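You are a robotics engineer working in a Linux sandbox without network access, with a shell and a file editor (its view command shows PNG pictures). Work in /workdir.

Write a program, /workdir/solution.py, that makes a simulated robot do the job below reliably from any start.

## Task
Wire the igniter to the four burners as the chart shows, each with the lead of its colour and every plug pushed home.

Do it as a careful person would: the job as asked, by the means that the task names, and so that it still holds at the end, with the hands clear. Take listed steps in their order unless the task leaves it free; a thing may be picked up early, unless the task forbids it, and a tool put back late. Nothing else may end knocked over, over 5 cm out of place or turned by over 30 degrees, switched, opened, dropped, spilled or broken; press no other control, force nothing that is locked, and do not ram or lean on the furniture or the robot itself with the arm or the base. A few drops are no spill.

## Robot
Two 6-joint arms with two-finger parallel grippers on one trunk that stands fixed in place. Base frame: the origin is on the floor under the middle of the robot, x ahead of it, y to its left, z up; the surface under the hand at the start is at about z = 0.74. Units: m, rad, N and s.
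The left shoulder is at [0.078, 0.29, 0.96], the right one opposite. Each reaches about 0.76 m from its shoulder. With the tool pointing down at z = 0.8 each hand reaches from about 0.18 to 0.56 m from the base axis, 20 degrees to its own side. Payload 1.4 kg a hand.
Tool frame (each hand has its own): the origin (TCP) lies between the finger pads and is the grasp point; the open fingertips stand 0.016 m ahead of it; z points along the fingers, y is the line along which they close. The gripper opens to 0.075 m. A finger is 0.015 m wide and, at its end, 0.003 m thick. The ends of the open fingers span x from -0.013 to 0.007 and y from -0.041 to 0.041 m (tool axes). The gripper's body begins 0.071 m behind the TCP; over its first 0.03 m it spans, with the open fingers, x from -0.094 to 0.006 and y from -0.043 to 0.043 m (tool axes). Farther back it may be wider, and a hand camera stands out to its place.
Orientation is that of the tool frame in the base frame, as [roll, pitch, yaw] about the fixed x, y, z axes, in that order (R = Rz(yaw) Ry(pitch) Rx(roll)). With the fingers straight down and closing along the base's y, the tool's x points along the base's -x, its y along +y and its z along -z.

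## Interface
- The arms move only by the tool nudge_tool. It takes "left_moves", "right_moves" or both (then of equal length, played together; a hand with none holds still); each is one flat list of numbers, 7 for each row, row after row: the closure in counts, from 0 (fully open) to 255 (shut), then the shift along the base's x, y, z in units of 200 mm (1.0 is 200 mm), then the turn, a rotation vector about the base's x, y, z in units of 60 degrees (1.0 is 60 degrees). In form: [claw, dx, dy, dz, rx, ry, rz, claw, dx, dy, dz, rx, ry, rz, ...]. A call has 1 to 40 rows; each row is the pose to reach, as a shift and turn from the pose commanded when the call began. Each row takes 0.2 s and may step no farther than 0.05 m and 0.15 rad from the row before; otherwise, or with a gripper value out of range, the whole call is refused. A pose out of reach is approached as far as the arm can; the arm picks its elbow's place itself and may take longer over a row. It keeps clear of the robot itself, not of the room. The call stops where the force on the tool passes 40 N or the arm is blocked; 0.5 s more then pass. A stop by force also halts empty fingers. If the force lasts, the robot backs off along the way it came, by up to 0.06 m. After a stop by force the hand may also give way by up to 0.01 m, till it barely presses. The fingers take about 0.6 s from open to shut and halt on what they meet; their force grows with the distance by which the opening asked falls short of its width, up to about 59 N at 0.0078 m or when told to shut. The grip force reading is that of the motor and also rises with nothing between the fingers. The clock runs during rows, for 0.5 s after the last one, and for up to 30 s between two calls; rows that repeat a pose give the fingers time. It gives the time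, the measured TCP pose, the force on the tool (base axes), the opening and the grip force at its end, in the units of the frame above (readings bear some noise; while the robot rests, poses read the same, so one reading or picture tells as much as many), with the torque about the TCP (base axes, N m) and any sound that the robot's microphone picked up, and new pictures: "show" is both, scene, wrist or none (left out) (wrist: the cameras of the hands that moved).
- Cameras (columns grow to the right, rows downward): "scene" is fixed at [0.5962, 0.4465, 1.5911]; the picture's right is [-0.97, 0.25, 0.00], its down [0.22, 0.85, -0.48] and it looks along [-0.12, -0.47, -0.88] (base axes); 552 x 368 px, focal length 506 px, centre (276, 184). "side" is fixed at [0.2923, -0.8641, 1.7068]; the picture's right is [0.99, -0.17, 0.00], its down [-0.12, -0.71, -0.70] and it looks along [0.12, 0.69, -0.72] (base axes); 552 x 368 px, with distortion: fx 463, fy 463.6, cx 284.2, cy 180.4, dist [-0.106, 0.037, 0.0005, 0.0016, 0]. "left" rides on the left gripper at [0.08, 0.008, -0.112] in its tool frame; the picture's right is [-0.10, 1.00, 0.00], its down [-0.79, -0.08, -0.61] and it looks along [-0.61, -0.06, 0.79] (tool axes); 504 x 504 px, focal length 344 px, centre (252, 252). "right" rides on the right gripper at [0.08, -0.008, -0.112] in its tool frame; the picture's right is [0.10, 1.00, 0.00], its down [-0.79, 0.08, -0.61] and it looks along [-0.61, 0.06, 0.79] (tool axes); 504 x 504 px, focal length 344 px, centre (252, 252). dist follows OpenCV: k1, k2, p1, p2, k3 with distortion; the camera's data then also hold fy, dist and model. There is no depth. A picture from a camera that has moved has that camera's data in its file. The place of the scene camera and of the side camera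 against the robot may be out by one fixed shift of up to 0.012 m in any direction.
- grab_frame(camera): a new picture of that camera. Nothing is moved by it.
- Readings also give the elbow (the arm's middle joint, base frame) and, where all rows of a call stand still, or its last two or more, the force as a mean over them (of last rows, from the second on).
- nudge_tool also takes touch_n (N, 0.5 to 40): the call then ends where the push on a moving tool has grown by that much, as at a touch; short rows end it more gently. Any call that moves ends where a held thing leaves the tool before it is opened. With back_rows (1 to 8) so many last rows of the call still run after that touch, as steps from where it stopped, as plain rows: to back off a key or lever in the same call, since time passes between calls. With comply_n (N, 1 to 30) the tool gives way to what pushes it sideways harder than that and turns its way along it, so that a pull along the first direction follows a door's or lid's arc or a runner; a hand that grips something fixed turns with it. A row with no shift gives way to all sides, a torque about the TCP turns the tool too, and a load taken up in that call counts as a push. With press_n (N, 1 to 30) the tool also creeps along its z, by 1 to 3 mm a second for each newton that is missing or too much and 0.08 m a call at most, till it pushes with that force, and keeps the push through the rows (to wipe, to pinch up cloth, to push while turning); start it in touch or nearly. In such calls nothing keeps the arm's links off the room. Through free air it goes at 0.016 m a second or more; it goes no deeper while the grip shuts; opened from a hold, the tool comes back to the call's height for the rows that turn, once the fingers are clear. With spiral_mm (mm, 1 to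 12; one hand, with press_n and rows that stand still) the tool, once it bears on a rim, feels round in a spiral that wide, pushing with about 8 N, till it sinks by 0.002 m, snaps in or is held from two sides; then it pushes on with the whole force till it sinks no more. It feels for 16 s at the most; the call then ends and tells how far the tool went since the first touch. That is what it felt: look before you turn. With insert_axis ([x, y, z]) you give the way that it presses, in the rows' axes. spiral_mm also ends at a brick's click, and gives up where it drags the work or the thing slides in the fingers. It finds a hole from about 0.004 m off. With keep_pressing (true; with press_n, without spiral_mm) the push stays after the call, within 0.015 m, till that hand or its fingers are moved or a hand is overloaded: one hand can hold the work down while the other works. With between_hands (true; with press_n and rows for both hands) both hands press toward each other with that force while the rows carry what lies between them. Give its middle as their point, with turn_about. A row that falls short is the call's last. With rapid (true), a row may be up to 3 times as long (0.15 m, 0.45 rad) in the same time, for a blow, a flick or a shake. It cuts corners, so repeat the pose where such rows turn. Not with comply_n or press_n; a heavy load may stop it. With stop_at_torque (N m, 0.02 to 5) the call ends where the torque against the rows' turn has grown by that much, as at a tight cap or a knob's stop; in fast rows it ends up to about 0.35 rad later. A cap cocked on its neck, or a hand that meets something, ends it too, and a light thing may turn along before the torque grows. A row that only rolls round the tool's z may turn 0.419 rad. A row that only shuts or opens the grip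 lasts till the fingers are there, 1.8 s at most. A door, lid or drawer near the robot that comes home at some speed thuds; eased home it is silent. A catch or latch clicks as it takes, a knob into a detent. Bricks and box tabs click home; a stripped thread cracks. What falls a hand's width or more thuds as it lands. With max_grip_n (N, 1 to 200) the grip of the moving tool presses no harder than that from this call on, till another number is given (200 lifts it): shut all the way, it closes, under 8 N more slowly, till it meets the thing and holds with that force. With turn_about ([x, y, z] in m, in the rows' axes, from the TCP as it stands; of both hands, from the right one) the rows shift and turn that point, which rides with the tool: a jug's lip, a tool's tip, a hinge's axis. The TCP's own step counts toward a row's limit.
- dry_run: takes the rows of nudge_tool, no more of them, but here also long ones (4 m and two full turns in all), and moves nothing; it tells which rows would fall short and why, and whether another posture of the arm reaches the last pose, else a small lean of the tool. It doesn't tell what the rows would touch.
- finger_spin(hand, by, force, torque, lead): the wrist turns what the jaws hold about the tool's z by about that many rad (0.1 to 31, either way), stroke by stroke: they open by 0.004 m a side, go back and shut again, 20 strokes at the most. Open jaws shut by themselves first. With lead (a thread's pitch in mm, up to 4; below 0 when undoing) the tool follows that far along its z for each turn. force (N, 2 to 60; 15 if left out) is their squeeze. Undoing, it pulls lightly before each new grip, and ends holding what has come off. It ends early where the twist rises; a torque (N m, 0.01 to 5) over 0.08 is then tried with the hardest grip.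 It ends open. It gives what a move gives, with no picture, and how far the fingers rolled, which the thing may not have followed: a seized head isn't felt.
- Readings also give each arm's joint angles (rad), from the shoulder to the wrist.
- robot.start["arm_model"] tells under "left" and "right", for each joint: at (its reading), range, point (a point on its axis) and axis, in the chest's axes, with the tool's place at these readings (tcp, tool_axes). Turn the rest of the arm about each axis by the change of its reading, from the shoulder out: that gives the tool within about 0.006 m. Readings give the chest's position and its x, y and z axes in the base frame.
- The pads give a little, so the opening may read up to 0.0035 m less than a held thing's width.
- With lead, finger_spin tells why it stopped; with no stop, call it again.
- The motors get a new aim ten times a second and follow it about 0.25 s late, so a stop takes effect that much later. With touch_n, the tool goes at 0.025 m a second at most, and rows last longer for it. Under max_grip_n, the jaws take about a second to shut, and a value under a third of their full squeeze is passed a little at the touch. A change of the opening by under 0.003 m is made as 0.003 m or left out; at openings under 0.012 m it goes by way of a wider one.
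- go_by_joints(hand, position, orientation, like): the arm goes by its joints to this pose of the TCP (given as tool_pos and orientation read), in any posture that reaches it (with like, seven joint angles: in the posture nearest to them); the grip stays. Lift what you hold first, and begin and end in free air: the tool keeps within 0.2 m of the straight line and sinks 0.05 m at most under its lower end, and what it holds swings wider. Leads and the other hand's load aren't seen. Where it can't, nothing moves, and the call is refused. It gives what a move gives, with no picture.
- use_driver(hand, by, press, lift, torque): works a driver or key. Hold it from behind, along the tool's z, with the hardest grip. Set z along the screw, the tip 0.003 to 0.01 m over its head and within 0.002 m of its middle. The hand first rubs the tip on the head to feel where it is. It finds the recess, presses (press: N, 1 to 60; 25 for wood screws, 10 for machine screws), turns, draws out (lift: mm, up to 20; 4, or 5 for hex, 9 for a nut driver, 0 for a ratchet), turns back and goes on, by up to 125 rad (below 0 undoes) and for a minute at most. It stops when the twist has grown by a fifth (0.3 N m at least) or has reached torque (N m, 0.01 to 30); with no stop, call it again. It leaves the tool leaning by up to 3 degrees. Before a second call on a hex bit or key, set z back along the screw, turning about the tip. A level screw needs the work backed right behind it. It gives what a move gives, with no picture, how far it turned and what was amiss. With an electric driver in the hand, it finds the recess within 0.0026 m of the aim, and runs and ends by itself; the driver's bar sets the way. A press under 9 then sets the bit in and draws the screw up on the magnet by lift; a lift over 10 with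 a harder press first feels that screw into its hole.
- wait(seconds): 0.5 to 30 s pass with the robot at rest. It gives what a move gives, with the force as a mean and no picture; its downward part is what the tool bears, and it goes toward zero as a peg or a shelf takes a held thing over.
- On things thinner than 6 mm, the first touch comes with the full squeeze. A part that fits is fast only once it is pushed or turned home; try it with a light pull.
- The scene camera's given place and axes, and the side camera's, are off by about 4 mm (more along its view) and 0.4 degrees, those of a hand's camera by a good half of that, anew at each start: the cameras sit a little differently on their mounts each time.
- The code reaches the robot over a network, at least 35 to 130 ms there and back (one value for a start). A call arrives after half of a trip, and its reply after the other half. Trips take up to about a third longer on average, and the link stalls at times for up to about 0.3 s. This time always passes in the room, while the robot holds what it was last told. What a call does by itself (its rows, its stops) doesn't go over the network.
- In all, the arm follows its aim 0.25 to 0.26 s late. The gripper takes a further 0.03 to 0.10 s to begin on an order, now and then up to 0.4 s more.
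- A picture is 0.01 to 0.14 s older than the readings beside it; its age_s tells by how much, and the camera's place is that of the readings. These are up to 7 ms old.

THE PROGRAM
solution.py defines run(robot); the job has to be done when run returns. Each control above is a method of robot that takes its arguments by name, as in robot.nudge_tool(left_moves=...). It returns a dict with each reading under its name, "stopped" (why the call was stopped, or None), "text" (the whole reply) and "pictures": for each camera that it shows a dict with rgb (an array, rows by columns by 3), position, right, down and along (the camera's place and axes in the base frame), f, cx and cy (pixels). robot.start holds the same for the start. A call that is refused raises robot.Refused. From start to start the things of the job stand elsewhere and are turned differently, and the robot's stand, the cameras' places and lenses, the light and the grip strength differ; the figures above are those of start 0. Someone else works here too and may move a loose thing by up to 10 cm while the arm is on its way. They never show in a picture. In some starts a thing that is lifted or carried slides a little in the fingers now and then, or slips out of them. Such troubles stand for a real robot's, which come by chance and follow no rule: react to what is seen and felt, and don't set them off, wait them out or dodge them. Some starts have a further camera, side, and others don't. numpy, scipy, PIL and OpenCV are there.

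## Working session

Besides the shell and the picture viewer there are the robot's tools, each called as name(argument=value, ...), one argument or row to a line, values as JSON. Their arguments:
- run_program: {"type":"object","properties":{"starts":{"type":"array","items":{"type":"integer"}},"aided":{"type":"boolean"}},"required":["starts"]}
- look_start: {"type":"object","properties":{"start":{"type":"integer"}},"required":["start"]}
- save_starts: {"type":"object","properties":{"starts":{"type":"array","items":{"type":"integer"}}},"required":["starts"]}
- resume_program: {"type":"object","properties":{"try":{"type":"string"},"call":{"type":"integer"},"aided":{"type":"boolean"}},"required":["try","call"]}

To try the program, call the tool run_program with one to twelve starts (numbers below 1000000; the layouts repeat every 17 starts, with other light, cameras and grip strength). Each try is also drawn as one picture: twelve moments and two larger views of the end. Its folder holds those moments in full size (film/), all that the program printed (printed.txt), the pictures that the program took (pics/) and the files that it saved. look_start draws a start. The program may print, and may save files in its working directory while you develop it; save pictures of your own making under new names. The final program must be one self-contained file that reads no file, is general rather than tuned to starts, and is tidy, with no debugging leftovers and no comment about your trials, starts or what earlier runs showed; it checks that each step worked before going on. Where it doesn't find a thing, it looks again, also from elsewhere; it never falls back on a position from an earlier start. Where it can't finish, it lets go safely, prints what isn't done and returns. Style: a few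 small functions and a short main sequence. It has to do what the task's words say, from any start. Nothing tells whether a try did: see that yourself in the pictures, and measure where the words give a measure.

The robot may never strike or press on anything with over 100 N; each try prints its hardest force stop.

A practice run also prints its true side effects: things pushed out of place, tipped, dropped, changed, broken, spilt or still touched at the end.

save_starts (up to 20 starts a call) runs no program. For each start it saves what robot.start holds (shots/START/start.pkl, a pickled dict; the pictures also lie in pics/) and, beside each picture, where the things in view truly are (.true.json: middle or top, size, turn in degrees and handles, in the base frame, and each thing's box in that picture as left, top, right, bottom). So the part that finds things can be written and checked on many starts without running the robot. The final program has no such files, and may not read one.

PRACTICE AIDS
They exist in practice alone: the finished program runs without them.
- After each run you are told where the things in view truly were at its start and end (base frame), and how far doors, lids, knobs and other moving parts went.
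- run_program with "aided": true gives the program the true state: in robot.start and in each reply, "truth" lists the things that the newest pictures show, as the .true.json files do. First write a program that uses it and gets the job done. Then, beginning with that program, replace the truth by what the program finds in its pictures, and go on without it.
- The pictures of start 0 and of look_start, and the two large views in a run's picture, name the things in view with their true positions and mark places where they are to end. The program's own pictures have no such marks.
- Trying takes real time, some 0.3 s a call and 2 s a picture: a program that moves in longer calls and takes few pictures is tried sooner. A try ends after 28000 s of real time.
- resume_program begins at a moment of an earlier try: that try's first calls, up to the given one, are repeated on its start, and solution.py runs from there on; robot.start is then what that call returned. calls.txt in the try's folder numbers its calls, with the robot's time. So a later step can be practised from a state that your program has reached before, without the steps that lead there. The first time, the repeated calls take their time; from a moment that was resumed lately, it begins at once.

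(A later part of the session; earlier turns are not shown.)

run_program(
  starts=[420,421,422,423,424,437,438,439,440,441,457,458],
  aided=false,
)

```text
start 420: the program ran to its end; ended at 729 s after 268 calls; force stops 0; side effects: none; picture: runs/042_start420/film.png
truly, at the start (base frame, m): red ignition lead middle [0.496, -0.03, 0.743]; red lead plug middle [0.492, 0.166, 0.746], turned 4.0 degrees; red lead plug middle [0.517, -0.226, 0.746], turned -176.0 degrees; yellow ignition lead middle [0.345, 0.038, 0.743]; yellow lead plug middle [0.348, 0.235, 0.746], turned 2.0 degrees; yellow lead plug middle [0.359, -0.158, 0.746], turned -178.0 degrees; blue ignition lead middle [0.383, -0.039, 0.743]; blue lead plug middle [0.382, 0.158, 0.746], turned 3.0 degrees; blue lead plug middle [0.399, -0.235, 0.746], turned -177.0 degrees; white ignition lead middle [0.453, -0.005, 0.743]; white lead plug middle [0.454, 0.192, 0.746], turned 2.0 degrees; white lead plug middle [0.468, -0.202, 0.746], turned -178.0 degrees
truly, at the end (base frame, m): red ignition lead middle [0.431, 0.095, 0.762]; red lead plug middle [0.517, 0.168, 0.776], turned 90.0 degrees; red lead plug middle [0.516, 0.11, 0.775], turned -90.0 degrees; yellow ignition lead middle [0.422, -0.034, 0.767]; yellow lead plug middle [0.517, 0.07, 0.776], turned -90.0 degrees; yellow lead plug middle [0.517, -0.136, 0.776], turned -91.0 degrees; blue ignition lead middle [0.421, 0.134, 0.769]; blue lead plug middle [0.516, 0.236, 0.776], turned -90.0 degrees; blue lead plug middle [0.517, 0.03, 0.776], turned -91.0 degrees; white ignition lead middle [0.416, -0.024, 0.758]; white lead plug middle [0.517, -0.01, 0.776], turned -91.0 degrees; white lead plug middle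 [0.517, -0.068, 0.776], turned -90.0 degrees

start 421: the program ran to its end; ended at 807 s after 302 calls; force stops 0; side effects: none; picture: runs/042_start421/film.png
truly, at the start (base frame, m): red ignition lead middle [0.425, 0.072, 0.745]; red lead plug middle [0.37, 0.261, 0.747], turned 25.0 degrees; red lead plug middle [0.464, -0.121, 0.746], turned -177.0 degrees; yellow ignition lead middle [0.344, -0.001, 0.743]; yellow lead plug middle [0.341, 0.196, 0.746], turned 3.0 degrees; yellow lead plug middle [0.363, -0.197, 0.746], turned -177.0 degrees; blue ignition lead middle [0.41, 0.134, 0.743]; blue lead plug middle [0.445, 0.327, 0.746], turned -6.0 degrees; blue lead plug middle [0.393, -0.062, 0.746], turned 172.0 degrees; white ignition lead middle [0.456, -0.016, 0.743]; white lead plug middle [0.495, 0.178, 0.746], turned -10.0 degrees; white lead plug middle [0.42, -0.21, 0.746], turned 164.0 degrees
truly, at the end (base frame, m): red ignition lead middle [0.429, 0.101, 0.757]; red lead plug middle [0.516, 0.168, 0.776], turned -90.0 degrees; red lead plug middle [0.516, 0.11, 0.776], turned -89.0 degrees; yellow ignition lead middle [0.423, -0.032, 0.761]; yellow lead plug middle [0.517, 0.07, 0.776], turned -90.0 degrees; yellow lead plug middle [0.517, -0.136, 0.776], turned -90.0 degrees; blue ignition lead middle [0.423, 0.126, 0.758]; blue lead plug middle [0.516, 0.235, 0.776], turned -88.0 degrees; blue lead plug middle [0.517, 0.03, 0.776], turned -90.0 degrees; white ignition lead middle [0.425, -0.008, 0.76]; white lead plug middle [0.517, -0.01, 0.776], turned -90.0 degrees; white lead plug middle [0.517, -0.068, 0.776], turned -90.0 degrees

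start 422: the program ran to its end; ended at 958 s after 383 calls; force stops 0; side effects: none; picture: runs/042_start422/film.png
truly, at the start (base frame, m): red ignition lead middle [0.351, -0.018, 0.743]; red lead plug middle [0.346, 0.177, 0.746], turned 3.0 degrees; red lead plug middle [0.379, -0.211, 0.746], turned -179.0 degrees; yellow ignition lead middle [0.287, -0.105, 0.743]; yellow lead plug middle [0.318, 0.09, 0.746], turned -7.0 degrees; yellow lead plug middle [0.272, -0.301, 0.746], turned 173.0 degrees; blue ignition lead middle [0.382, 0.043, 0.744]; blue lead plug middle [0.437, 0.232, 0.746], turned -11.0 degrees; blue lead plug middle [0.294, -0.131, 0.747], turned 137.0 degrees; white ignition lead middle [0.426, -0.14, 0.743]; white lead plug middle [0.418, 0.057, 0.746], turned 5.0 degrees; white lead plug middle [0.449, -0.335, 0.746], turned -175.0 degrees
truly, at the end (base frame, m): red ignition lead middle [0.371, -0.04, 0.76]; red lead plug middle [0.467, 0.018, 0.776], turned -90.0 degrees; red lead plug middle [0.467, -0.04, 0.776], turned -89.0 degrees; yellow ignition lead middle [0.373, -0.182, 0.761]; yellow lead plug middle [0.467, -0.08, 0.776], turned -90.0 degrees; yellow lead plug middle [0.467, -0.286, 0.776], turned -90.0 degrees; blue ignition lead middle [0.374, -0.016, 0.756]; blue lead plug middle [0.467, 0.086, 0.776], turned -90.0 degrees; blue lead plug middle [0.467, -0.12, 0.776], turned -91.0 degrees; white ignition lead middle [0.372, -0.159, 0.758]; white lead plug middle [0.467, -0.16, 0.776], turned -91.0 degrees; white lead plug middle [0.466, -0.218, 0.776], turned -90.0 degrees
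Trying again: the plug does not go home

start 423: the program ran to its end; ended at 871 s after 329 calls; force stops 1, the hardest at 45 N; side effects: none; picture: runs/042_start423/film.png
truly, at the start (base frame, m): red ignition lead middle [0.492, -0.216, 0.744]; red lead plug middle [0.504, -0.021, 0.746], turned -3.0 degrees; red lead plug middle [0.519, -0.41, 0.746], turned -169.0 degrees; yellow ignition lead middle [0.335, -0.07, 0.743]; yellow lead plug middle [0.363, 0.125, 0.746], turned -3.0 degrees; yellow lead plug middle [0.322, -0.265, 0.746], turned 174.0 degrees; blue ignition lead middle [0.372, -0.162, 0.743]; blue lead plug middle [0.331, 0.031, 0.747], turned 19.0 degrees; blue lead plug middle [0.418, -0.354, 0.746], turned -167.0 degrees; white ignition lead middle [0.491, -0.061, 0.743]; white lead plug middle [0.496, 0.136, 0.746], turned 0.0 degrees; white lead plug middle [0.508, -0.257, 0.746], turned -177.0 degrees
truly, at the end (base frame, m): red ignition lead middle [0.425, -0.05, 0.762]; red lead plug middle [0.516, 0.018, 0.775], turned -155.0 degrees; red lead plug middle [0.517, -0.04, 0.776], turned -89.0 degrees; yellow ignition lead middle [0.422, -0.182, 0.763]; yellow lead plug middle [0.517, -0.08, 0.776], turned -90.0 degrees; yellow lead plug middle [0.517, -0.286, 0.776], turned -90.0 degrees; blue ignition lead middle [0.423, -0.018, 0.757]; blue lead plug middle [0.517, 0.086, 0.776], turned -89.0 degrees; blue lead plug middle [0.516, -0.12, 0.776], turned -90.0 degrees; white ignition lead middle [0.418, -0.164, 0.76]; white lead plug middle [0.517, -0.16, 0.776], turned -90.0 degrees; white lead plug middle [0.516, -0.218, 0.775], turned 13.0 degrees
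Trying again: stopped in row 3 (right hand): the force on the tool passed its limit at 45 N (the readings are from after the stop); the commanded pose is now the measured one

start 424: the program ran to its end; ended at 934 s after 360 calls; force stops 0; side effects: none; picture: runs/042_start424/film.png
truly, at the start (base frame, m): red ignition lead middle [0.418, 0.004, 0.744]; red lead plug middle [0.411, 0.201, 0.747], turned 6.0 degrees; red lead plug middle [0.434, -0.192, 0.746], turned -179.0 degrees; yellow ignition lead middle [0.438, 0.112, 0.744]; yellow lead plug middle [0.419, 0.306, 0.746], turned 10.0 degrees; yellow lead plug middle [0.494, -0.074, 0.746], turned -160.0 degrees; blue ignition lead middle [0.386, 0.038, 0.743]; blue lead plug middle [0.395, 0.235, 0.746], turned 0.0 degrees; blue lead plug middle [0.393, -0.159, 0.746], turned 180.0 degrees; white ignition lead middle [0.453, -0.072, 0.743]; white lead plug middle [0.488, 0.115, 0.746], turned -19.0 degrees; white lead plug middle [0.479, -0.263, 0.746], turned -174.0 degrees
truly, at the end (base frame, m): red ignition lead middle [0.414, 0.082, 0.756]; red lead plug middle [0.517, 0.118, 0.776], turned -90.0 degrees; red lead plug middle [0.517, 0.06, 0.776], turned -90.0 degrees; yellow ignition lead middle [0.424, -0.076, 0.77]; yellow lead plug middle [0.517, -0.186, 0.776], turned -89.0 degrees; yellow lead plug middle [0.517, 0.02, 0.776], turned -89.0 degrees; blue ignition lead middle [0.423, 0.079, 0.76]; blue lead plug middle [0.517, 0.186, 0.776], turned -90.0 degrees; blue lead plug middle [0.517, -0.02, 0.776], turned -90.0 degrees; white ignition lead middle [0.431, -0.055, 0.758]; white lead plug middle [0.517, -0.06, 0.776], turned -90.0 degrees; white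 lead plug middle [0.517, -0.118, 0.776], turned -90.0 degrees

start 437: the program ran to its end; ended at 737 s after 270 calls; force stops 0; side effects: none; picture: runs/042_start437/film.png
truly, at the start (base frame, m): red ignition lead middle [0.496, -0.031, 0.743]; red lead plug middle [0.492, 0.166, 0.746], turned 4.0 degrees; red lead plug middle [0.517, -0.226, 0.746], turned -176.0 degrees; yellow ignition lead middle [0.345, 0.038, 0.743]; yellow lead plug middle [0.348, 0.235, 0.746], turned 2.0 degrees; yellow lead plug middle [0.359, -0.158, 0.746], turned -178.0 degrees; blue ignition lead middle [0.383, -0.039, 0.743]; blue lead plug middle [0.382, 0.158, 0.746], turned 3.0 degrees; blue lead plug middle [0.399, -0.235, 0.746], turned -178.0 degrees; white ignition lead middle [0.453, -0.006, 0.743]; white lead plug middle [0.454, 0.191, 0.746], turned 2.0 degrees; white lead plug middle [0.468, -0.202, 0.746], turned -178.0 degrees
truly, at the end (base frame, m): red ignition lead middle [0.431, 0.094, 0.763]; red lead plug middle [0.517, 0.168, 0.776], turned 91.0 degrees; red lead plug middle [0.517, 0.11, 0.776], turned -90.0 degrees; yellow ignition lead middle [0.422, -0.035, 0.767]; yellow lead plug middle [0.517, 0.07, 0.776], turned -90.0 degrees; yellow lead plug middle [0.517, -0.136, 0.776], turned -90.0 degrees; blue ignition lead middle [0.421, 0.133, 0.769]; blue lead plug middle [0.517, 0.236, 0.776], turned -90.0 degrees; blue lead plug middle [0.517, 0.03, 0.776], turned -90.0 degrees; white ignition lead middle [0.417, -0.023, 0.758]; white lead plug middle [0.517, -0.01, 0.776], turned -91.0 degrees; white lead plug middle [0.517, -0.068, 0.776], turned -90.0 degrees

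start 438: the program ran to its end; ended at 711 s after 268 calls; force stops 0; side effects: none; picture: runs/042_start438/film.png
truly, at the start (base frame, m): red ignition lead middle [0.425, 0.072, 0.745]; red lead plug middle [0.37, 0.261, 0.747], turned 25.0 degrees; red lead plug middle [0.464, -0.121, 0.746], turned -177.0 degrees; yellow ignition lead middle [0.344, -0.001, 0.743]; yellow lead plug middle [0.341, 0.196, 0.746], turned 3.0 degrees; yellow lead plug middle [0.363, -0.197, 0.746], turned -177.0 degrees; blue ignition lead middle [0.41, 0.134, 0.743]; blue lead plug middle [0.445, 0.327, 0.746], turned -6.0 degrees; blue lead plug middle [0.393, -0.062, 0.746], turned 172.0 degrees; white ignition lead middle [0.456, -0.016, 0.743]; white lead plug middle [0.495, 0.178, 0.746], turned -10.0 degrees; white lead plug middle [0.42, -0.21, 0.746], turned 164.0 degrees
truly, at the end (base frame, m): red ignition lead middle [0.418, 0.122, 0.761]; red lead plug middle [0.517, 0.168, 0.776], turned 115.0 degrees; red lead plug middle [0.517, 0.11, 0.776], turned -90.0 degrees; yellow ignition lead middle [0.423, -0.032, 0.76]; yellow lead plug middle [0.517, 0.07, 0.776], turned -89.0 degrees; yellow lead plug middle [0.517, -0.136, 0.775], turned -90.0 degrees; blue ignition lead middle [0.423, 0.132, 0.758]; blue lead plug middle [0.517, 0.236, 0.776], turned -90.0 degrees; blue lead plug middle [0.517, 0.03, 0.776], turned -90.0 degrees; white ignition lead middle [0.427, -0.011, 0.76]; white lead plug middle [0.517, -0.01, 0.776], turned -91.0 degrees; white lead plug middle [0.517, -0.068, 0.776], turned -98.0 degrees

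start 439: the program ran to its end; ended at 752 s after 289 calls; force stops 0; side effects: none; picture: runs/042_start439/film.png
truly, at the start (base frame, m): red ignition lead middle [0.351, -0.018, 0.743]; red lead plug middle [0.346, 0.177, 0.746], turned 3.0 degrees; red lead plug middle [0.379, -0.212, 0.746], turned -179.0 degrees; yellow ignition lead middle [0.287, -0.105, 0.743]; yellow lead plug middle [0.318, 0.09, 0.746], turned -7.0 degrees; yellow lead plug middle [0.272, -0.301, 0.746], turned 173.0 degrees; blue ignition lead middle [0.382, 0.042, 0.744]; blue lead plug middle [0.437, 0.232, 0.746], turned -11.0 degrees; blue lead plug middle [0.294, -0.131, 0.747], turned 137.0 degrees; white ignition lead middle [0.426, -0.14, 0.743]; white lead plug middle [0.418, 0.057, 0.746], turned 5.0 degrees; white lead plug middle [0.449, -0.335, 0.746], turned -176.0 degrees
truly, at the end (base frame, m): red ignition lead middle [0.374, -0.045, 0.759]; red lead plug middle [0.466, 0.018, 0.775], turned -90.0 degrees; red lead plug middle [0.467, -0.04, 0.776], turned -89.0 degrees; yellow ignition lead middle [0.373, -0.183, 0.761]; yellow lead plug middle [0.466, -0.08, 0.776], turned -90.0 degrees; yellow lead plug middle [0.466, -0.286, 0.776], turned -89.0 degrees; blue ignition lead middle [0.374, -0.017, 0.756]; blue lead plug middle [0.467, 0.086, 0.776], turned -90.0 degrees; blue lead plug middle [0.467, -0.12, 0.776], turned -90.0 degrees; white ignition lead middle [0.37, -0.163, 0.757]; white lead plug middle [0.467, -0.16, 0.776], turned -90.0 degrees; white lead plug middle [0.467, -0.218, 0.776], turned -90.0 degrees

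start 440: the program ran to its end; ended at 652 s after 262 calls; force stops 0; side effects: none; picture: runs/042_start440/film.png
truly, at the start (base frame, m): red ignition lead middle [0.492, -0.216, 0.744]; red lead plug middle [0.504, -0.021, 0.746], turned -3.0 degrees; red lead plug middle [0.519, -0.41, 0.746], turned -169.0 degrees; yellow ignition lead middle [0.335, -0.07, 0.743]; yellow lead plug middle [0.363, 0.125, 0.746], turned -3.0 degrees; yellow lead plug middle [0.322, -0.265, 0.746], turned 174.0 degrees; blue ignition lead middle [0.372, -0.162, 0.743]; blue lead plug middle [0.331, 0.031, 0.747], turned 19.0 degrees; blue lead plug middle [0.418, -0.354, 0.746], turned -167.0 degrees; white ignition lead middle [0.491, -0.061, 0.743]; white lead plug middle [0.496, 0.136, 0.746], turned 0.0 degrees; white lead plug middle [0.508, -0.257, 0.746], turned -177.0 degrees; wiring chart middle [0.752, -0.212, 0.873], turned -92.0 degrees
truly, at the end (base frame, m): red ignition lead middle [0.427, -0.051, 0.762]; red lead plug middle [0.517, 0.018, 0.776], turned -108.0 degrees; red lead plug middle [0.517, -0.04, 0.776], turned -90.0 degrees; yellow ignition lead middle [0.423, -0.183, 0.762]; yellow lead plug middle [0.517, -0.08, 0.776], turned -90.0 degrees; yellow lead plug middle [0.517, -0.286, 0.776], turned -90.0 degrees; blue ignition lead middle [0.423, -0.018, 0.758]; blue lead plug middle [0.517, 0.086, 0.776], turned -90.0 degrees; blue lead plug middle [0.517, -0.12, 0.776], turned -90.0 degrees; white ignition lead middle [0.418, -0.168, 0.758]; white lead plug middle [0.517, -0.16, 0.776], turned -90.0 degrees; white lead plug middle [0.517, -0.218, 0.776], turned -90.0 degrees

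start 441: the program ran to its end; ended at 718 s after 275 calls; force stops 0; side effects: none; picture: runs/042_start441/film.png
truly, at the start (base frame, m): red ignition lead middle [0.418, 0.004, 0.744]; red lead plug middle [0.411, 0.201, 0.747], turned 6.0 degrees; red lead plug middle [0.434, -0.193, 0.746], turned -179.0 degrees; yellow ignition lead middle [0.438, 0.112, 0.744]; yellow lead plug middle [0.419, 0.305, 0.746], turned 10.0 degrees; yellow lead plug middle [0.494, -0.074, 0.746], turned -160.0 degrees; blue ignition lead middle [0.386, 0.038, 0.743]; blue lead plug middle [0.395, 0.234, 0.746], turned 0.0 degrees; blue lead plug middle [0.393, -0.159, 0.746], turned 180.0 degrees; white ignition lead middle [0.453, -0.072, 0.743]; white lead plug middle [0.488, 0.115, 0.746], turned -19.0 degrees; white lead plug middle [0.479, -0.263, 0.746], turned -174.0 degrees
truly, at the end (base frame, m): red ignition lead middle [0.423, 0.055, 0.758]; red lead plug middle [0.517, 0.118, 0.776], turned -90.0 degrees; red lead plug middle [0.517, 0.06, 0.776], turned -90.0 degrees; yellow ignition lead middle [0.427, -0.071, 0.766]; yellow lead plug middle [0.516, -0.186, 0.776], turned -90.0 degrees; yellow lead plug middle [0.517, 0.02, 0.776], turned -89.0 degrees; blue ignition lead middle [0.423, 0.082, 0.76]; blue lead plug middle [0.517, 0.186, 0.776], turned -90.0 degrees; blue lead plug middle [0.517, -0.02, 0.776], turned -90.0 degrees; white ignition lead middle [0.431, -0.056, 0.756]; white lead plug middle [0.517, -0.06, 0.776], turned -90.0 degrees; white lead plug middle [0.516, -0.118, 0.775], turned -90.0 degrees

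start 457: the program ran to its end; ended at 695 s after 272 calls; force stops 0; side effects: none; picture: runs/042_start457/film.png
truly, at the start (base frame, m): red ignition lead middle [0.492, -0.216, 0.744]; red lead plug middle [0.504, -0.021, 0.746], turned -3.0 degrees; red lead plug middle [0.519, -0.41, 0.746], turned -169.0 degrees; yellow ignition lead middle [0.335, -0.07, 0.743]; yellow lead plug middle [0.363, 0.125, 0.746], turned -3.0 degrees; yellow lead plug middle [0.322, -0.265, 0.746], turned 174.0 degrees; blue ignition lead middle [0.372, -0.162, 0.743]; blue lead plug middle [0.331, 0.031, 0.747], turned 19.0 degrees; blue lead plug middle [0.418, -0.354, 0.746], turned -167.0 degrees; white ignition lead middle [0.491, -0.061, 0.743]; white lead plug middle [0.496, 0.136, 0.746], turned 0.0 degrees; white lead plug middle [0.508, -0.257, 0.746], turned -177.0 degrees
truly, at the end (base frame, m): red ignition lead middle [0.424, -0.047, 0.76]; red lead plug middle [0.517, 0.018, 0.776], turned -128.0 degrees; red lead plug middle [0.517, -0.04, 0.776], turned -89.0 degrees; yellow ignition lead middle [0.422, -0.184, 0.765]; yellow lead plug middle [0.516, -0.08, 0.775], turned -90.0 degrees; yellow lead plug middle [0.516, -0.286, 0.776], turned -89.0 degrees; blue ignition lead middle [0.422, -0.021, 0.765]; blue lead plug middle [0.517, 0.086, 0.776], turned -89.0 degrees; blue lead plug middle [0.517, -0.12, 0.776], turned -90.0 degrees; white ignition lead middle [0.419, -0.165, 0.757]; white lead plug middle [0.517, -0.16, 0.776], turned -90.0 degrees; white lead plug middle [0.517, -0.218, 0.775], turned -90.0 degrees

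start 458: the program ran to its end; ended at 718 s after 276 calls; force stops 0; side effects: none; picture: runs/042_start458/film.png
truly, at the start (base frame, m): red ignition lead middle [0.418, 0.004, 0.744]; red lead plug middle [0.411, 0.201, 0.747], turned 6.0 degrees; red lead plug middle [0.434, -0.193, 0.746], turned -179.0 degrees; yellow ignition lead middle [0.438, 0.112, 0.744]; yellow lead plug middle [0.419, 0.305, 0.746], turned 10.0 degrees; yellow lead plug middle [0.494, -0.074, 0.746], turned -160.0 degrees; blue ignition lead middle [0.386, 0.038, 0.743]; blue lead plug middle [0.395, 0.234, 0.746], turned 0.0 degrees; blue lead plug middle [0.393, -0.159, 0.746], turned 180.0 degrees; white ignition lead middle [0.453, -0.072, 0.743]; white lead plug middle [0.488, 0.115, 0.746], turned -19.0 degrees; white lead plug middle [0.479, -0.263, 0.746], turned -174.0 degrees
truly, at the end (base frame, m): red ignition lead middle [0.422, 0.057, 0.757]; red lead plug middle [0.517, 0.118, 0.775], turned -90.0 degrees; red lead plug middle [0.517, 0.06, 0.776], turned -90.0 degrees; yellow ignition lead middle [0.428, -0.069, 0.767]; yellow lead plug middle [0.517, -0.186, 0.776], turned -90.0 degrees; yellow lead plug middle [0.516, 0.02, 0.776], turned -89.0 degrees; blue ignition lead middle [0.423, 0.082, 0.759]; blue lead plug middle [0.517, 0.186, 0.775], turned -90.0 degrees; blue lead plug middle [0.517, -0.02, 0.776], turned -90.0 degrees; white ignition lead middle [0.43, -0.058, 0.757]; white lead plug middle [0.517, -0.06, 0.776], turned -90.0 degrees; white lead plug middle [0.517, -0.118, 0.776], turned -90.0 degrees
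```

View /workdir/runs/042_start423/film.png

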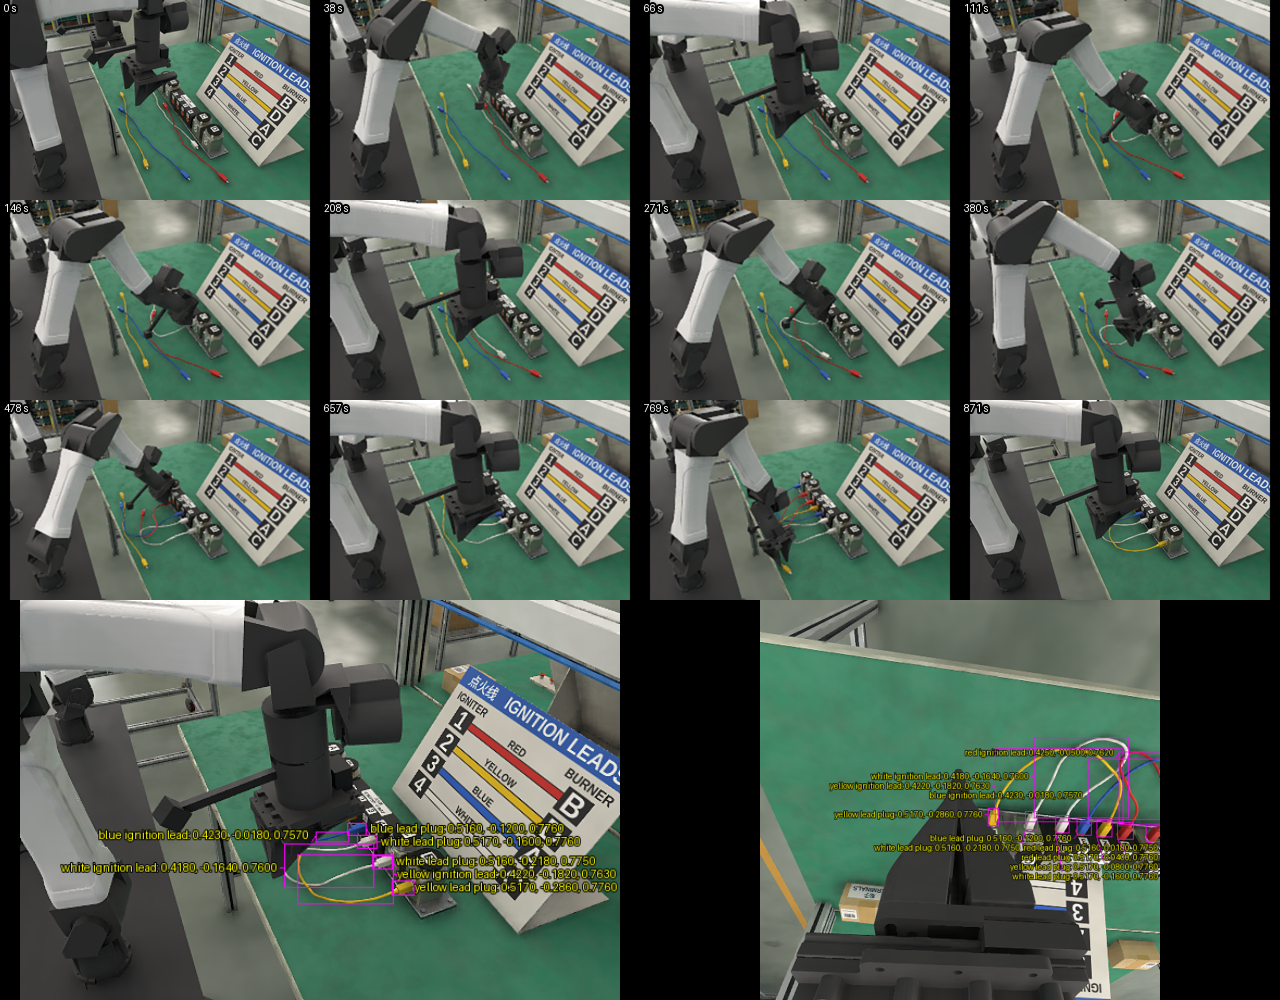

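```bash
cd /workdir && for r in runs/041_* runs/042_*; do echo "$r: $(cat $r/printed.txt | tr '\n' '|')"; done; echo; sed -n 1,420p solution.py
```

```text
runs/041_start408: 
runs/041_start409: 
runs/041_start410: Trying again: stopped in row 13 (left hand): the force on the tool passed its limit at 40 N (the readings are from after the stop); the commanded pose is now the measured one|
runs/041_start411: 
runs/041_start412: 
runs/041_start413: 
runs/041_start414: 
runs/041_start415: 
runs/041_start416: 
runs/041_start417: 
runs/041_start418: 
runs/041_start419: Trying again: stopped in row 4 (left hand): the force on the tool passed its limit at 40 N (the readings are from after the stop); the commanded pose is now the measured one|
runs/042_start420: 
runs/042_start421: 
runs/042_start422: Trying again: the plug does not go home|
runs/042_start423: Trying again: stopped in row 3 (right hand): the force on the tool passed its limit at 45 N (the readings are from after the stop); the commanded pose is now the measured one|
runs/042_start424: 
runs/042_start437: 
runs/042_start438: 
runs/042_start439: 
runs/042_start440: 
runs/042_start441: 
runs/042_start457: 
runs/042_start458: 

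"""Wires the igniter to the four burners as the chart shows.

Every place is given in the frame of the rail that carries them: the origin lies in the middle of
the row of sockets, x points into the sockets, y along the row to the robot's left, and z up.
"""
from collections import namedtuple
from contextlib import suppress
from functools import cache
from itertools import combinations, product

import cv2
import numpy as np
from scipy.ndimage import map_coordinates
from scipy.optimize import least_squares, linear_sum_assignment
from scipy.sparse.csgraph import dijkstra

X, Y, Z = np.eye(3)
COLOURS = ('red', 'yellow', 'blue', 'white')
SOCKETS = np.outer([.186, .118, .06, .02, -.02, -.06, -.118, -.186], Y)
IGNITER = [2, 3, 4, 5]
TABLE = -.036
LYING = TABLE + .0065
# The rail's plate, the igniter and the two pairs of burners, each by two opposite corners.
RAIL = [np.array(box) for box in ([[-.006, -.233, TABLE], [.07, .233, TABLE + .006]],
                                  [[0, -.081, TABLE], [.055, .081, .034]],
                                  [[-.003, .092, TABLE], [.055, .212, .062]],
                                  [[-.003, -.212, TABLE], [.055, -.092, .062]])]
# A plug in a socket and the stiff arch of its cable, from that socket.
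PLUGGED = np.array([[-.045, -.008, -.008], [0, .008, .008]])
ARCH = np.array([[-.11, -.015, TABLE], [0, .015, -.004]])


class Setback(Exception):
    """A step didn't work out."""


class Covered(Setback):
    """Another cable lies over the plug."""


# Geometry

def frame(position=(0, 0, 0), turn=(0, 0, 0)):
    pose = np.eye(4)
    pose[:3, :3] = cv2.Rodrigues(np.array(turn, float))[0]
    pose[:3, 3] = position
    return pose


def turned(axis, degrees):
    return frame(turn=axis * np.radians(degrees))


def carry(pose, points):
    return np.asarray(points) @ pose[:3, :3].T + pose[:3, 3]


def gap(a, b):
    """The shift and the rotation vector that take pose a to pose b."""
    return np.r_[b[:3, 3] - a[:3, 3], cv2.Rodrigues(b[:3, :3] @ a[:3, :3].T)[0].ravel()]


def distance(a, b):
    return np.linalg.norm(a[:3, 3] - b[:3, 3])


def heading(pose):
    return np.degrees(np.arctan2(pose[1, 0], pose[0, 0]))


def lattice(low, high, step):
    """Points that fill a box, at most a step apart."""
    return np.array(list(product(*(np.linspace(a, b, int((b - a) / step) + 2) for a, b in zip(low, high)))))


def hand_pose(position, yaw=0, tilt=0):
    """The fingers point down, then lean `tilt` degrees forward; forward is `yaw` degrees from x."""
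    return frame(position) @ turned(Z, yaw) @ turned(Y, 180 - tilt)


def view_pose(point, reach, yaw, dip):
    """The hand's pose from which its camera sees a point clear of the fingers, `dip` degrees down."""
    return hand_pose(point, yaw, 74 - dip) @ frame(reach * np.array([.274, 0, -.962]) - [.08, 0, -.112])


# Pictures

def colour_masks(rgb):
    """Sorts the pixels by colour, with the gripper's body as grey and the mat for the brightness."""
    rgb = cv2.GaussianBlur(np.float32(rgb), (0, 0), .6)
    hue, saturation, value = cv2.split(cv2.cvtColor(rgb / np.median(rgb[-60:, 100:-100], axis=(0, 1)), cv2.COLOR_RGB2HSV))
    mat = (hue > 110) & (hue < 185) & (saturation > .11)
    value *= .6 / np.median(value[mat]) if mat.sum() > 2000 else .23
    vivid = (saturation > .28) & (value > .2)
    return {'mat': mat,
            'dark': value < .4,
            'orange': (hue > 8) & (hue < 36) & (saturation > .45) & (value > .25),
            'red': ((hue < 13) | (hue > 335)) & vivid,
            'yellow': (hue > 35) & (hue < 80) & vivid,
            'blue': (hue > 195) & (hue < 245) & vivid,
            'white': (saturation < .2) & (value > .4)}


class View:
    """A picture from a hand camera, and the joint angles at which it was taken."""

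    def __init__(self, arm, picture):
        self.q, self.rgb = arm.measured() + arm.slack * arm.PLAY, picture['rgb']
        self.focal, self.centre = picture['f'], np.array([picture['cx'], picture['cy']]) - .5
        self.camera = arm.pose(self.q) @ arm.mount
        self.masks = colour_masks(self.rgb)
        smooth = cv2.GaussianBlur(np.float32(self.rgb), (0, 0), .8)
        dx, dy = (np.int16(cv2.Sobel(smooth, -1, *order)) for order in ((1, 0), (0, 1)))
        edges = cv2.Canny(dx, dy, 24, 40, L2gradient=True) > 0
        slopes = np.float32(np.stack([dx[edges], dy[edges]], axis=-1))
        steepest = slopes[range(len(slopes)), np.linalg.norm(slopes, axis=2).argmax(1)]
        self.edges, self.normals = np.argwhere(edges)[:, ::-1], steepest / np.linalg.norm(steepest, axis=1)[:, None]

    def project(self, points, camera=None):
        camera = self.camera if camera is None else camera
        local = (np.asarray(points) - camera[:3, 3]) @ camera[:3, :3]
        return local[..., :2] / np.maximum(local[..., 2:], 1e-3) * self.focal + self.centre

    def falls_on(self, mask, points):
        return map_coordinates(mask, self.project(points).T[::-1], order=0)

    def part(self, mask, pose, points):
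        """The share of these points of a pose that falls on a mask."""
        return self.falls_on(mask, carry(pose, points)).mean()

    def foreign(self, colour):
        """The mask of the other leads."""
        return np.any([self.masks[other] for other in COLOURS if other != colour], axis=0) & ~self.masks[colour]

    def shows(self, point, border=15):
        return (np.abs(self.project(point) - self.centre) < self.centre - border).all()

    def rectify(self, image, centre, across, down, half):
        """Samples `image` on a grid in space, `half` steps of `across` and of `down` each way."""
        a, b = np.meshgrid(np.arange(-half[0], half[0] + 1), np.arange(-half[1], half[1] + 1))
        pixels = self.project(centre + a[..., None] * across + b[..., None] * down)
        return cv2.remap(np.float32(image), np.float32(pixels.clip(-9, 9999)), None, cv2.INTER_LINEAR)


def blobs(mask, smallest, largest):
    """The mask's connected parts within a range of areas, each as a mask."""
    count, labels, stats, _ = cv2.connectedComponentsWithStats(np.uint8(mask))
    return [np.uint8(labels == i) for i in range(1, count) if smallest <= stats[i, cv2.CC_STAT_AREA] <= largest]


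def middle(blob):
    x, y, width, height = cv2.boundingRect(blob)
    return np.array([x + (width - 1) / 2, y + (height - 1) / 2])


def corners(box):
    return np.array(list(product(*box.T)))


def orange_rings(view):
    """The pixels of the igniter's four socket rings from left to right, or None."""
    rings = [middle(blob) for blob in blobs(view.masks['orange'], 30, 2000)
             if view.masks['dark'][cv2.dilate(blob, None, iterations=2) > cv2.dilate(blob, None)].mean() > .6]
    for row in map(np.array, combinations(sorted(rings, key=lambda ring: -ring[0]), 4)):
        steps = np.diff(row, axis=0)
        if np.linalg.norm(np.diff(steps, axis=0), axis=1).max() < .35 * np.linalg.norm(steps[1]):
            return row
    return None


def match_rings(view, reach=.005, step=.0004):
    """The pixels of the empty sockets that are in sight near their expected places, by socket."""
    radius = np.hypot(*np.mgrid[-29:30, -29:30]) * step
    template = cv2.GaussianBlur(np.float32((radius < .0092) - 1.3 * (radius < .003)), (0, 0), 1.2)
    margin, rings = int(reach / step), {}
    for index, socket in enumerate(SOCKETS):
        patch = view.rectify(view.rgb[..., 0], socket, Y * step, Z * step, [29 + margin] * 2)
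        score = cv2.matchTemplate(patch, template, cv2.TM_CCOEFF_NORMED)
        _, best, _, (i, j) = cv2.minMaxLoc(score)
        if view.shows(socket) and best > .8 and 0 < min(i, j) and max(i, j) < 2 * margin:
            di, dj = ((a - c) / (a + c - 2 * b) / 2 for a, b, c in (score[j, i - 1:i + 2], score[j - 1:j + 2, i]))
            rings[index] = view.project(socket + step * np.array([0, i + di - margin, j + dj - margin]))
    return rings


def fingertip(views, guess, reach=24):
    """The pixel of a fingertip: the top of what stays dark from picture to picture."""
    corner = guess.astype(int) - reach
    dark = np.all([view.masks['dark'][corner[1]:, corner[0]:][:2 * reach, :2 * reach] for view in views], axis=0)
    rows, columns = np.nonzero(max(blobs(dark, 1, dark.size), key=np.sum))
    return corner + [columns[rows < rows.min() + 3].mean(), rows.min() - .5]


# The chart

def glyph(patch):
    """The bright character in the middle of a patch, cut out and brought to one size and contrast."""
    bright = patch > (patch.min() + patch.max()) / 2 - 1
    near = np.outer(*map(np.hanning, patch.shape))
    x, y, width, height = cv2.boundingRect(max(blobs(bright, 1, bright.size), key=lambda blob: (blob * near).sum()))
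    shape = cv2.GaussianBlur(cv2.resize(patch[y:y + height, x:x + width], (20, 24)), (0, 0), 1.2).ravel()
    return (shape - shape.mean()) / (np.linalg.norm(shape - shape.mean()) + 1e-9)


def socket_labels(sightings):
    """The character over each socket."""
    labels = []
    for index, socket in enumerate(SOCKETS):
        patches = [view.rectify(view.rgb[..., 1], socket + Z * .0215, -Y * .0003, -Z * .0003, (24, 24))
                   for view, rings in sightings if index in rings]
        if not patches:
            raise Setback('a socket is nowhere to be seen')
        labels.append(glyph(255 - np.median(patches, axis=0)))
    return np.array(labels)


def stripes(view, colour):
    """The left and right end of each straight bar of a colour."""
    for blob in blobs(view.masks[colour], 200, 4000):
        pixels = np.argwhere(blob)[:, ::-1]
        centre, (_, _, axes) = pixels.mean(0), np.linalg.svd(pixels - pixels.mean(0), full_matrices=False)
        length, width = np.std((pixels - centre) @ axes.T, axis=0) * 12 ** .5
        if length > 8 * width and len(pixels) > .8 * length * width:
            along = axes[0] * np.sign(axes[0, 0])
            yield centre + np.outer(np.percentile((pixels - centre) @ along, [99, 1]), along)


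def read_chart(view, labels):
    """The colour that each socket is to get, or None where the chart can't be read in this picture.

    The coloured stripes fix the chart's grid; the white one takes the row that reads best."""
    best, wiring = .6, None
    for *bars, white in product(*(stripes(view, colour) for colour in COLOURS[:3]), range(4)):
        ranks = np.argsort(np.argsort([-bar[:, 1].mean() for bar in bars]))
        heights = 40 + 72 * np.r_[ranks + (ranks >= white), white]
        warp = cv2.findHomography(np.concatenate(bars), np.float32([[x, y] for y in heights[:3] for x in (75, 375)]))[0]
        if warp is None:
            continue
        chart = cv2.warpPerspective(np.float32(view.rgb[..., 1]), warp, (450, 300))
        likeness = np.array([glyph(chart[y - 26:y + 27, x - 26:x + 27]) for y in heights for x in (40, 410)]) @ labels.T
        sockets = linear_sum_assignment(likeness, maximize=True)[1]
        worst = likeness[range(8), sockets].min()
        if worst > best and (np.isin(sockets, IGNITER).reshape(4, 2).sum(1) == 1).all():
            best, wiring = worst, {int(socket): COLOURS[i // 2] for i, socket in enumerate(sockets)}
    return wiring


# Plugs: a plug's frame lies in the middle of its body, with x along the pin.

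Plug = namedtuple('Plug', 'colour pose share view', defaults=(0, None))
BODY = np.array([(np.array([.013, .0065, .0065]) - .0009 * (np.arange(3) != i)) * sign
                 for i in range(3) for sign in product((-1, 1), repeat=3)])
INSIDE = lattice((-.01, -.004, -.004), (.01, .004, .004), .002)
TOP = lattice((-.009, -.003, .0065), (.013, .003, .0065), .001)
# How far a plug's six coordinates may be from a guess: on the mat, in the fingers and in a socket.
LOOSE = np.array([.003, .003, .003, .35, .13, .1])
HELD = np.array([.003, .001, .004, .03, .1, .02])
SEATED = np.array([.003, .002, .0005, .3, .02, .04])


def outline(view, pose):
    return cv2.convexHull(np.float32(view.project(carry(pose, BODY))))[:, 0]


def edges_near(view, colour, pose, reach=.012):
    """Edges near a plug with its colour on the inner side: their places and outward normals."""
    hull, margin = outline(view, pose), reach * view.focal / distance(pose, view.camera)
    near = ((view.edges > hull.min(0) - margin) & (view.edges < hull.max(0) + margin)).all(1)
    points, normals = np.tile(view.edges[near], (2, 1)), np.r_[view.normals[near], -view.normals[near]]
    steps = np.arange(-2.25, 2.3, .5)
    across = (points[:, None] + steps[:, None] * normals[:, None]).clip(0, 2 * view.centre)
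    profiles = np.stack([map_coordinates(view.rgb[..., i], across.T[::-1], float, order=1).T for i in range(3)], axis=2)
    weights = np.linalg.norm(np.diff(profiles, axis=1), axis=2) ** 3 + 1e-9
    points = points + (weights @ (steps[1:] - .25) / weights.sum(1))[:, None] * normals
    inside, outside = view.masks[colour], ~view.masks[colour] | view.masks['mat']
    keep = np.all([map_coordinates(mask, (points + step * normals).T[::-1], order=0)
                   for mask, step in ((inside, -4.5), (inside, -2.2), (outside, 2.5))], axis=0)
    return points[keep], normals[keep]


def fit_plug(view, colour, guess, spread, tries=5):
    """Fits a plug's outline to a picture, and tells what share of that outline the picture shows."""
    points, outward = edges_near(view, colour, guess)
    steps = np.repeat([1e-4, 5e-3], 3) / spread

    def pose(x):
        return guess @ frame(x[:3] * spread[:3], x[3:] * spread[3:])

    def misses(x):
        hull = outline(view, pose(x))
        normals = (np.roll(hull, -1, 0) - hull)[:, ::-1] * [1, -1]
        lengths = np.linalg.norm(normals, axis=1) + 1e-9
        normals /= lengths[:, None]
        beyond = points @ normals.T - (normals * hull).sum(1)
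        return beyond.max(1), (normals[beyond.argmax(1)] * outward).sum(1) > .85, lengths.sum()

    def share(x, tolerance):
        miss, alike, length = misses(x)
        return (alike & (np.abs(miss) < tolerance)).sum() / length

    def refined(x):
        for tolerance in (4, 3, 2, 1.5, 1, 1, .7, .7, .7):
            miss, alike, _ = misses(x)
            slopes = np.transpose([(misses(x + step * unit)[0] - miss) / step for step, unit in zip(steps, np.eye(6))])
            weighted = slopes.T * alike / (1 + (miss / tolerance) ** 2) ** 2 / (2 * tolerance) ** 2
            x = x - np.linalg.solve(weighted @ slopes + np.eye(6), weighted @ miss + x)
        return x

    starts = sorted(np.random.default_rng(0).uniform(-2, 2, (60 * tries, 6)), key=lambda x: -share(x, 3))[:tries]
    best = max(map(refined, [np.zeros(6)] + starts), key=lambda x: share(x, .8) - .01 * x @ x)
    return Plug(colour, pose(best), share(best, .8), view)


def plug_template(yaw, step):
    """A plug with its cable as seen from above, and a border round it."""
    down, across = np.mgrid[-17:18, -17:18] * step
    x, y = np.tensordot(turned(Z, -yaw)[:2, :2], [across, down], 1)
    plug = (abs(x) < .013) & (abs(y) < .0065) | (x < 0) & (x > -.031) & (abs(y) < .0025)
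    border = (abs(x) < .031) & (abs(y) < .014) & ~plug & ~((x > 0) & (x < .023) & (abs(y) < .003))
    return np.float32(plug / plug.sum()), np.float32(border / border.sum())


def solid(view, plug):
    """Tells a plug from cables side by side: much of its body has its colour, and no mat shows through."""
    return view.part(view.masks[plug.colour], plug.pose, INSIDE) > .45 and view.part(view.masks['mat'], plug.pose, INSIDE) < .08


def find_plugs(view, colour, boxes, step=.002):
    """The plugs of a colour that a picture shows on the mat, outside of these boxes."""
    centre, half, eye = np.array([-.074, 0, LYING]), np.array([80, 260]), view.camera[:3, 3]
    own, foreign = (view.rectify(mask, centre, X * step, Y * step, half) for mask in (view.masks[colour], view.foreign(colour)))
    for box in boxes:
        rays = corners(box) - eye
        shadow = (eye + rays * (LYING - eye[2]) / rays[:, 2:] - centre)[:, :2] / step + half
        cv2.fillConvexPoly(own, cv2.convexHull(np.int32(shadow.round())), 0)
    scores = np.array([cv2.filter2D(own, -1, plug - .8 * border, borderType=cv2.BORDER_CONSTANT) / (1 - cv2.filter2D(foreign, -1, plug).clip(0, .4))
                       for plug, border in (plug_template(yaw, step) for yaw in range(0, 360, 15))])
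    plugs = []
    while scores.max() > .62 and len(plugs) < 5:
        turn, row, column = np.unravel_index(scores.argmax(), scores.shape)
        scores[:, max(row - 12, 0):row + 13, max(column - 12, 0):column + 13] = 0
        guess = frame(centre + step * np.r_[[column, row] - half, 0]) @ turned(Z, 15 * turn)
        plugs.append(fit_plug(view, colour, guess, LOOSE, tries=2))
    return sorted((plug for plug in plugs if plug.share > .25 and solid(view, plug)), key=lambda plug: -plug.share)


def raised_cables(*sightings):
    """The points above a plug and round it that all its sightings show in the colour of one other lead."""
    points = lattice((-.05, -.05, .008), (.05, .05, .04), .002)
    hits = [[plug.view.falls_on(plug.view.masks[colour], plug.pose[:3, 3] + points) for plug in sightings]
            for colour in COLOURS if colour != sightings[0].colour]
    return sightings[0].pose[:3, 3] + points[np.all(hits, axis=1).any(0)]


def cable_spots(views, colour):
    """Places on the open mat where one of the pictures shows this colour."""
    spots = lattice((-.21, -.36, TABLE + .003), (-.035, .36, TABLE + .003), .004)
    return spots[np.any([view.falls_on(view.masks[colour], spots) for view in views], axis=0)]


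def cable_end(views, colour, start):
    """Follows a cable from near a point to where it ends or leaves the open mat."""
    spots = cable_spots(views, colour)
    if not len(spots):
        raise Setback(f'the {colour} lead is nowhere to be seen')
    gaps = np.linalg.norm(spots[:, None] - spots, axis=2)
    lengths = dijkstra(gaps * (gaps < .018), indices=np.linalg.norm(spots - start, axis=1).argmin())
    return spots[np.nan_to_num(lengths, posinf=0).argmax()]


def cable_grips(views, plug):
    """Poses on a plug's cable, with x toward the plug, where the pictures agree that it lies on the mat."""
    spots, core = cable_spots(views, plug.colour), lattice((-.02, -.002, 0), (.02, .002, 0), .004)
    raised = np.any([view.falls_on(cv2.erode(np.uint8(view.masks['mat']), None, iterations=2), spots) for view in views], axis=0)
    for spot in spots[~raised & (np.linalg.norm(spots - plug.pose[:3, 3], axis=1) > .035)]:
        ahead = np.degrees(np.arctan2(*(plug.pose[:3, 3] - spot)[1::-1]))
        yield max((frame(spot) @ turned(Z, ahead + turn) for turn in range(-78, 79, 6)),
                  key=lambda pose: sum(view.part(view.masks[plug.colour], pose, core) for view in views))


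def leeway(views, colour, grip):
    """How far the pictures show a stretch of cable uncovered, with bare mat on both sides; 1 at best."""
    core = lattice((-.012, -.001, 0), (.012, .001, 0), .002)
    return np.mean([view.part(view.masks[colour], grip, core)
                    * np.prod([view.part(view.masks['mat'], grip, core * [1.1, 4, 0] + Y * side) for side in (-.0115, .0115)])
                    for view in views if view.shows(grip[:3, 3])] or 0)


# Arms

class Arm:
    """One arm, moved by its joint angles through a model that is fitted to what its camera sees."""

    JOINTS = [0, 1, 3, 4, 5, 6]
    STIFFNESS = np.array([80, 80, 80, 9.5, 10, 10])
    STICTION = np.array([4, 10, -16, 12, 3, 5]) * 1e-3
    PLAY = np.array([.0018, 0, 0, 0, 0, 0])
    OPEN = .075
    PARKED = np.array([-.3, -.1, 1.8, 1.35, 1.57, -.3])
    # The model's unknowns: the rail's place and turn, the joints' offsets, their sag under the
    # hand's weight, the hand's shift and turn, and the play that this weight takes up in the wrist.
    USUAL = np.r_[.5, 0, .776, 0, np.zeros(6), .04, 0, 0, np.zeros(6), .0035]
    SPREAD = np.r_[.3, .3, .01, .2, [.035] * 6, .03, .03, .05, [.0015] * 3, [.004] * 3, .0015]

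    def __init__(self, robot, side):
        self.robot, self.side, self.reply = robot, side, robot.start
        self.outward = 1 if side == 'left' else -1
        model, picture = robot.start['arm_model'][side], robot.start['pictures'][side]
        chest = frame(robot.start['chest position'])
        chest[:3, :3] = np.transpose(robot.start['chest axes'])
        self.zero, self.limits, points, axes = (np.array(model[key])[self.JOINTS] for key in ('at', 'range', 'point', 'axis'))
        self.points = carry(chest, points)
        self.axes = axes / np.linalg.norm(axes, axis=1)[:, None] @ chest[:3, :3].T
        self.tool = chest @ frame(model['tcp'], cv2.Rodrigues(np.transpose(model['tool_axes']))[0])
        camera_axes = np.transpose([picture[key] for key in ('right', 'down', 'along')])
        self.mount = np.linalg.inv(self.reading()) @ frame(picture['position'], cv2.Rodrigues(camera_axes)[0])
        self.model, self.sightings = self.USUAL.copy(), {}
        self.command, self.opening, self.slack, self.heard = self.measured(), self.OPEN, 0, ''

    def reading(self):
```

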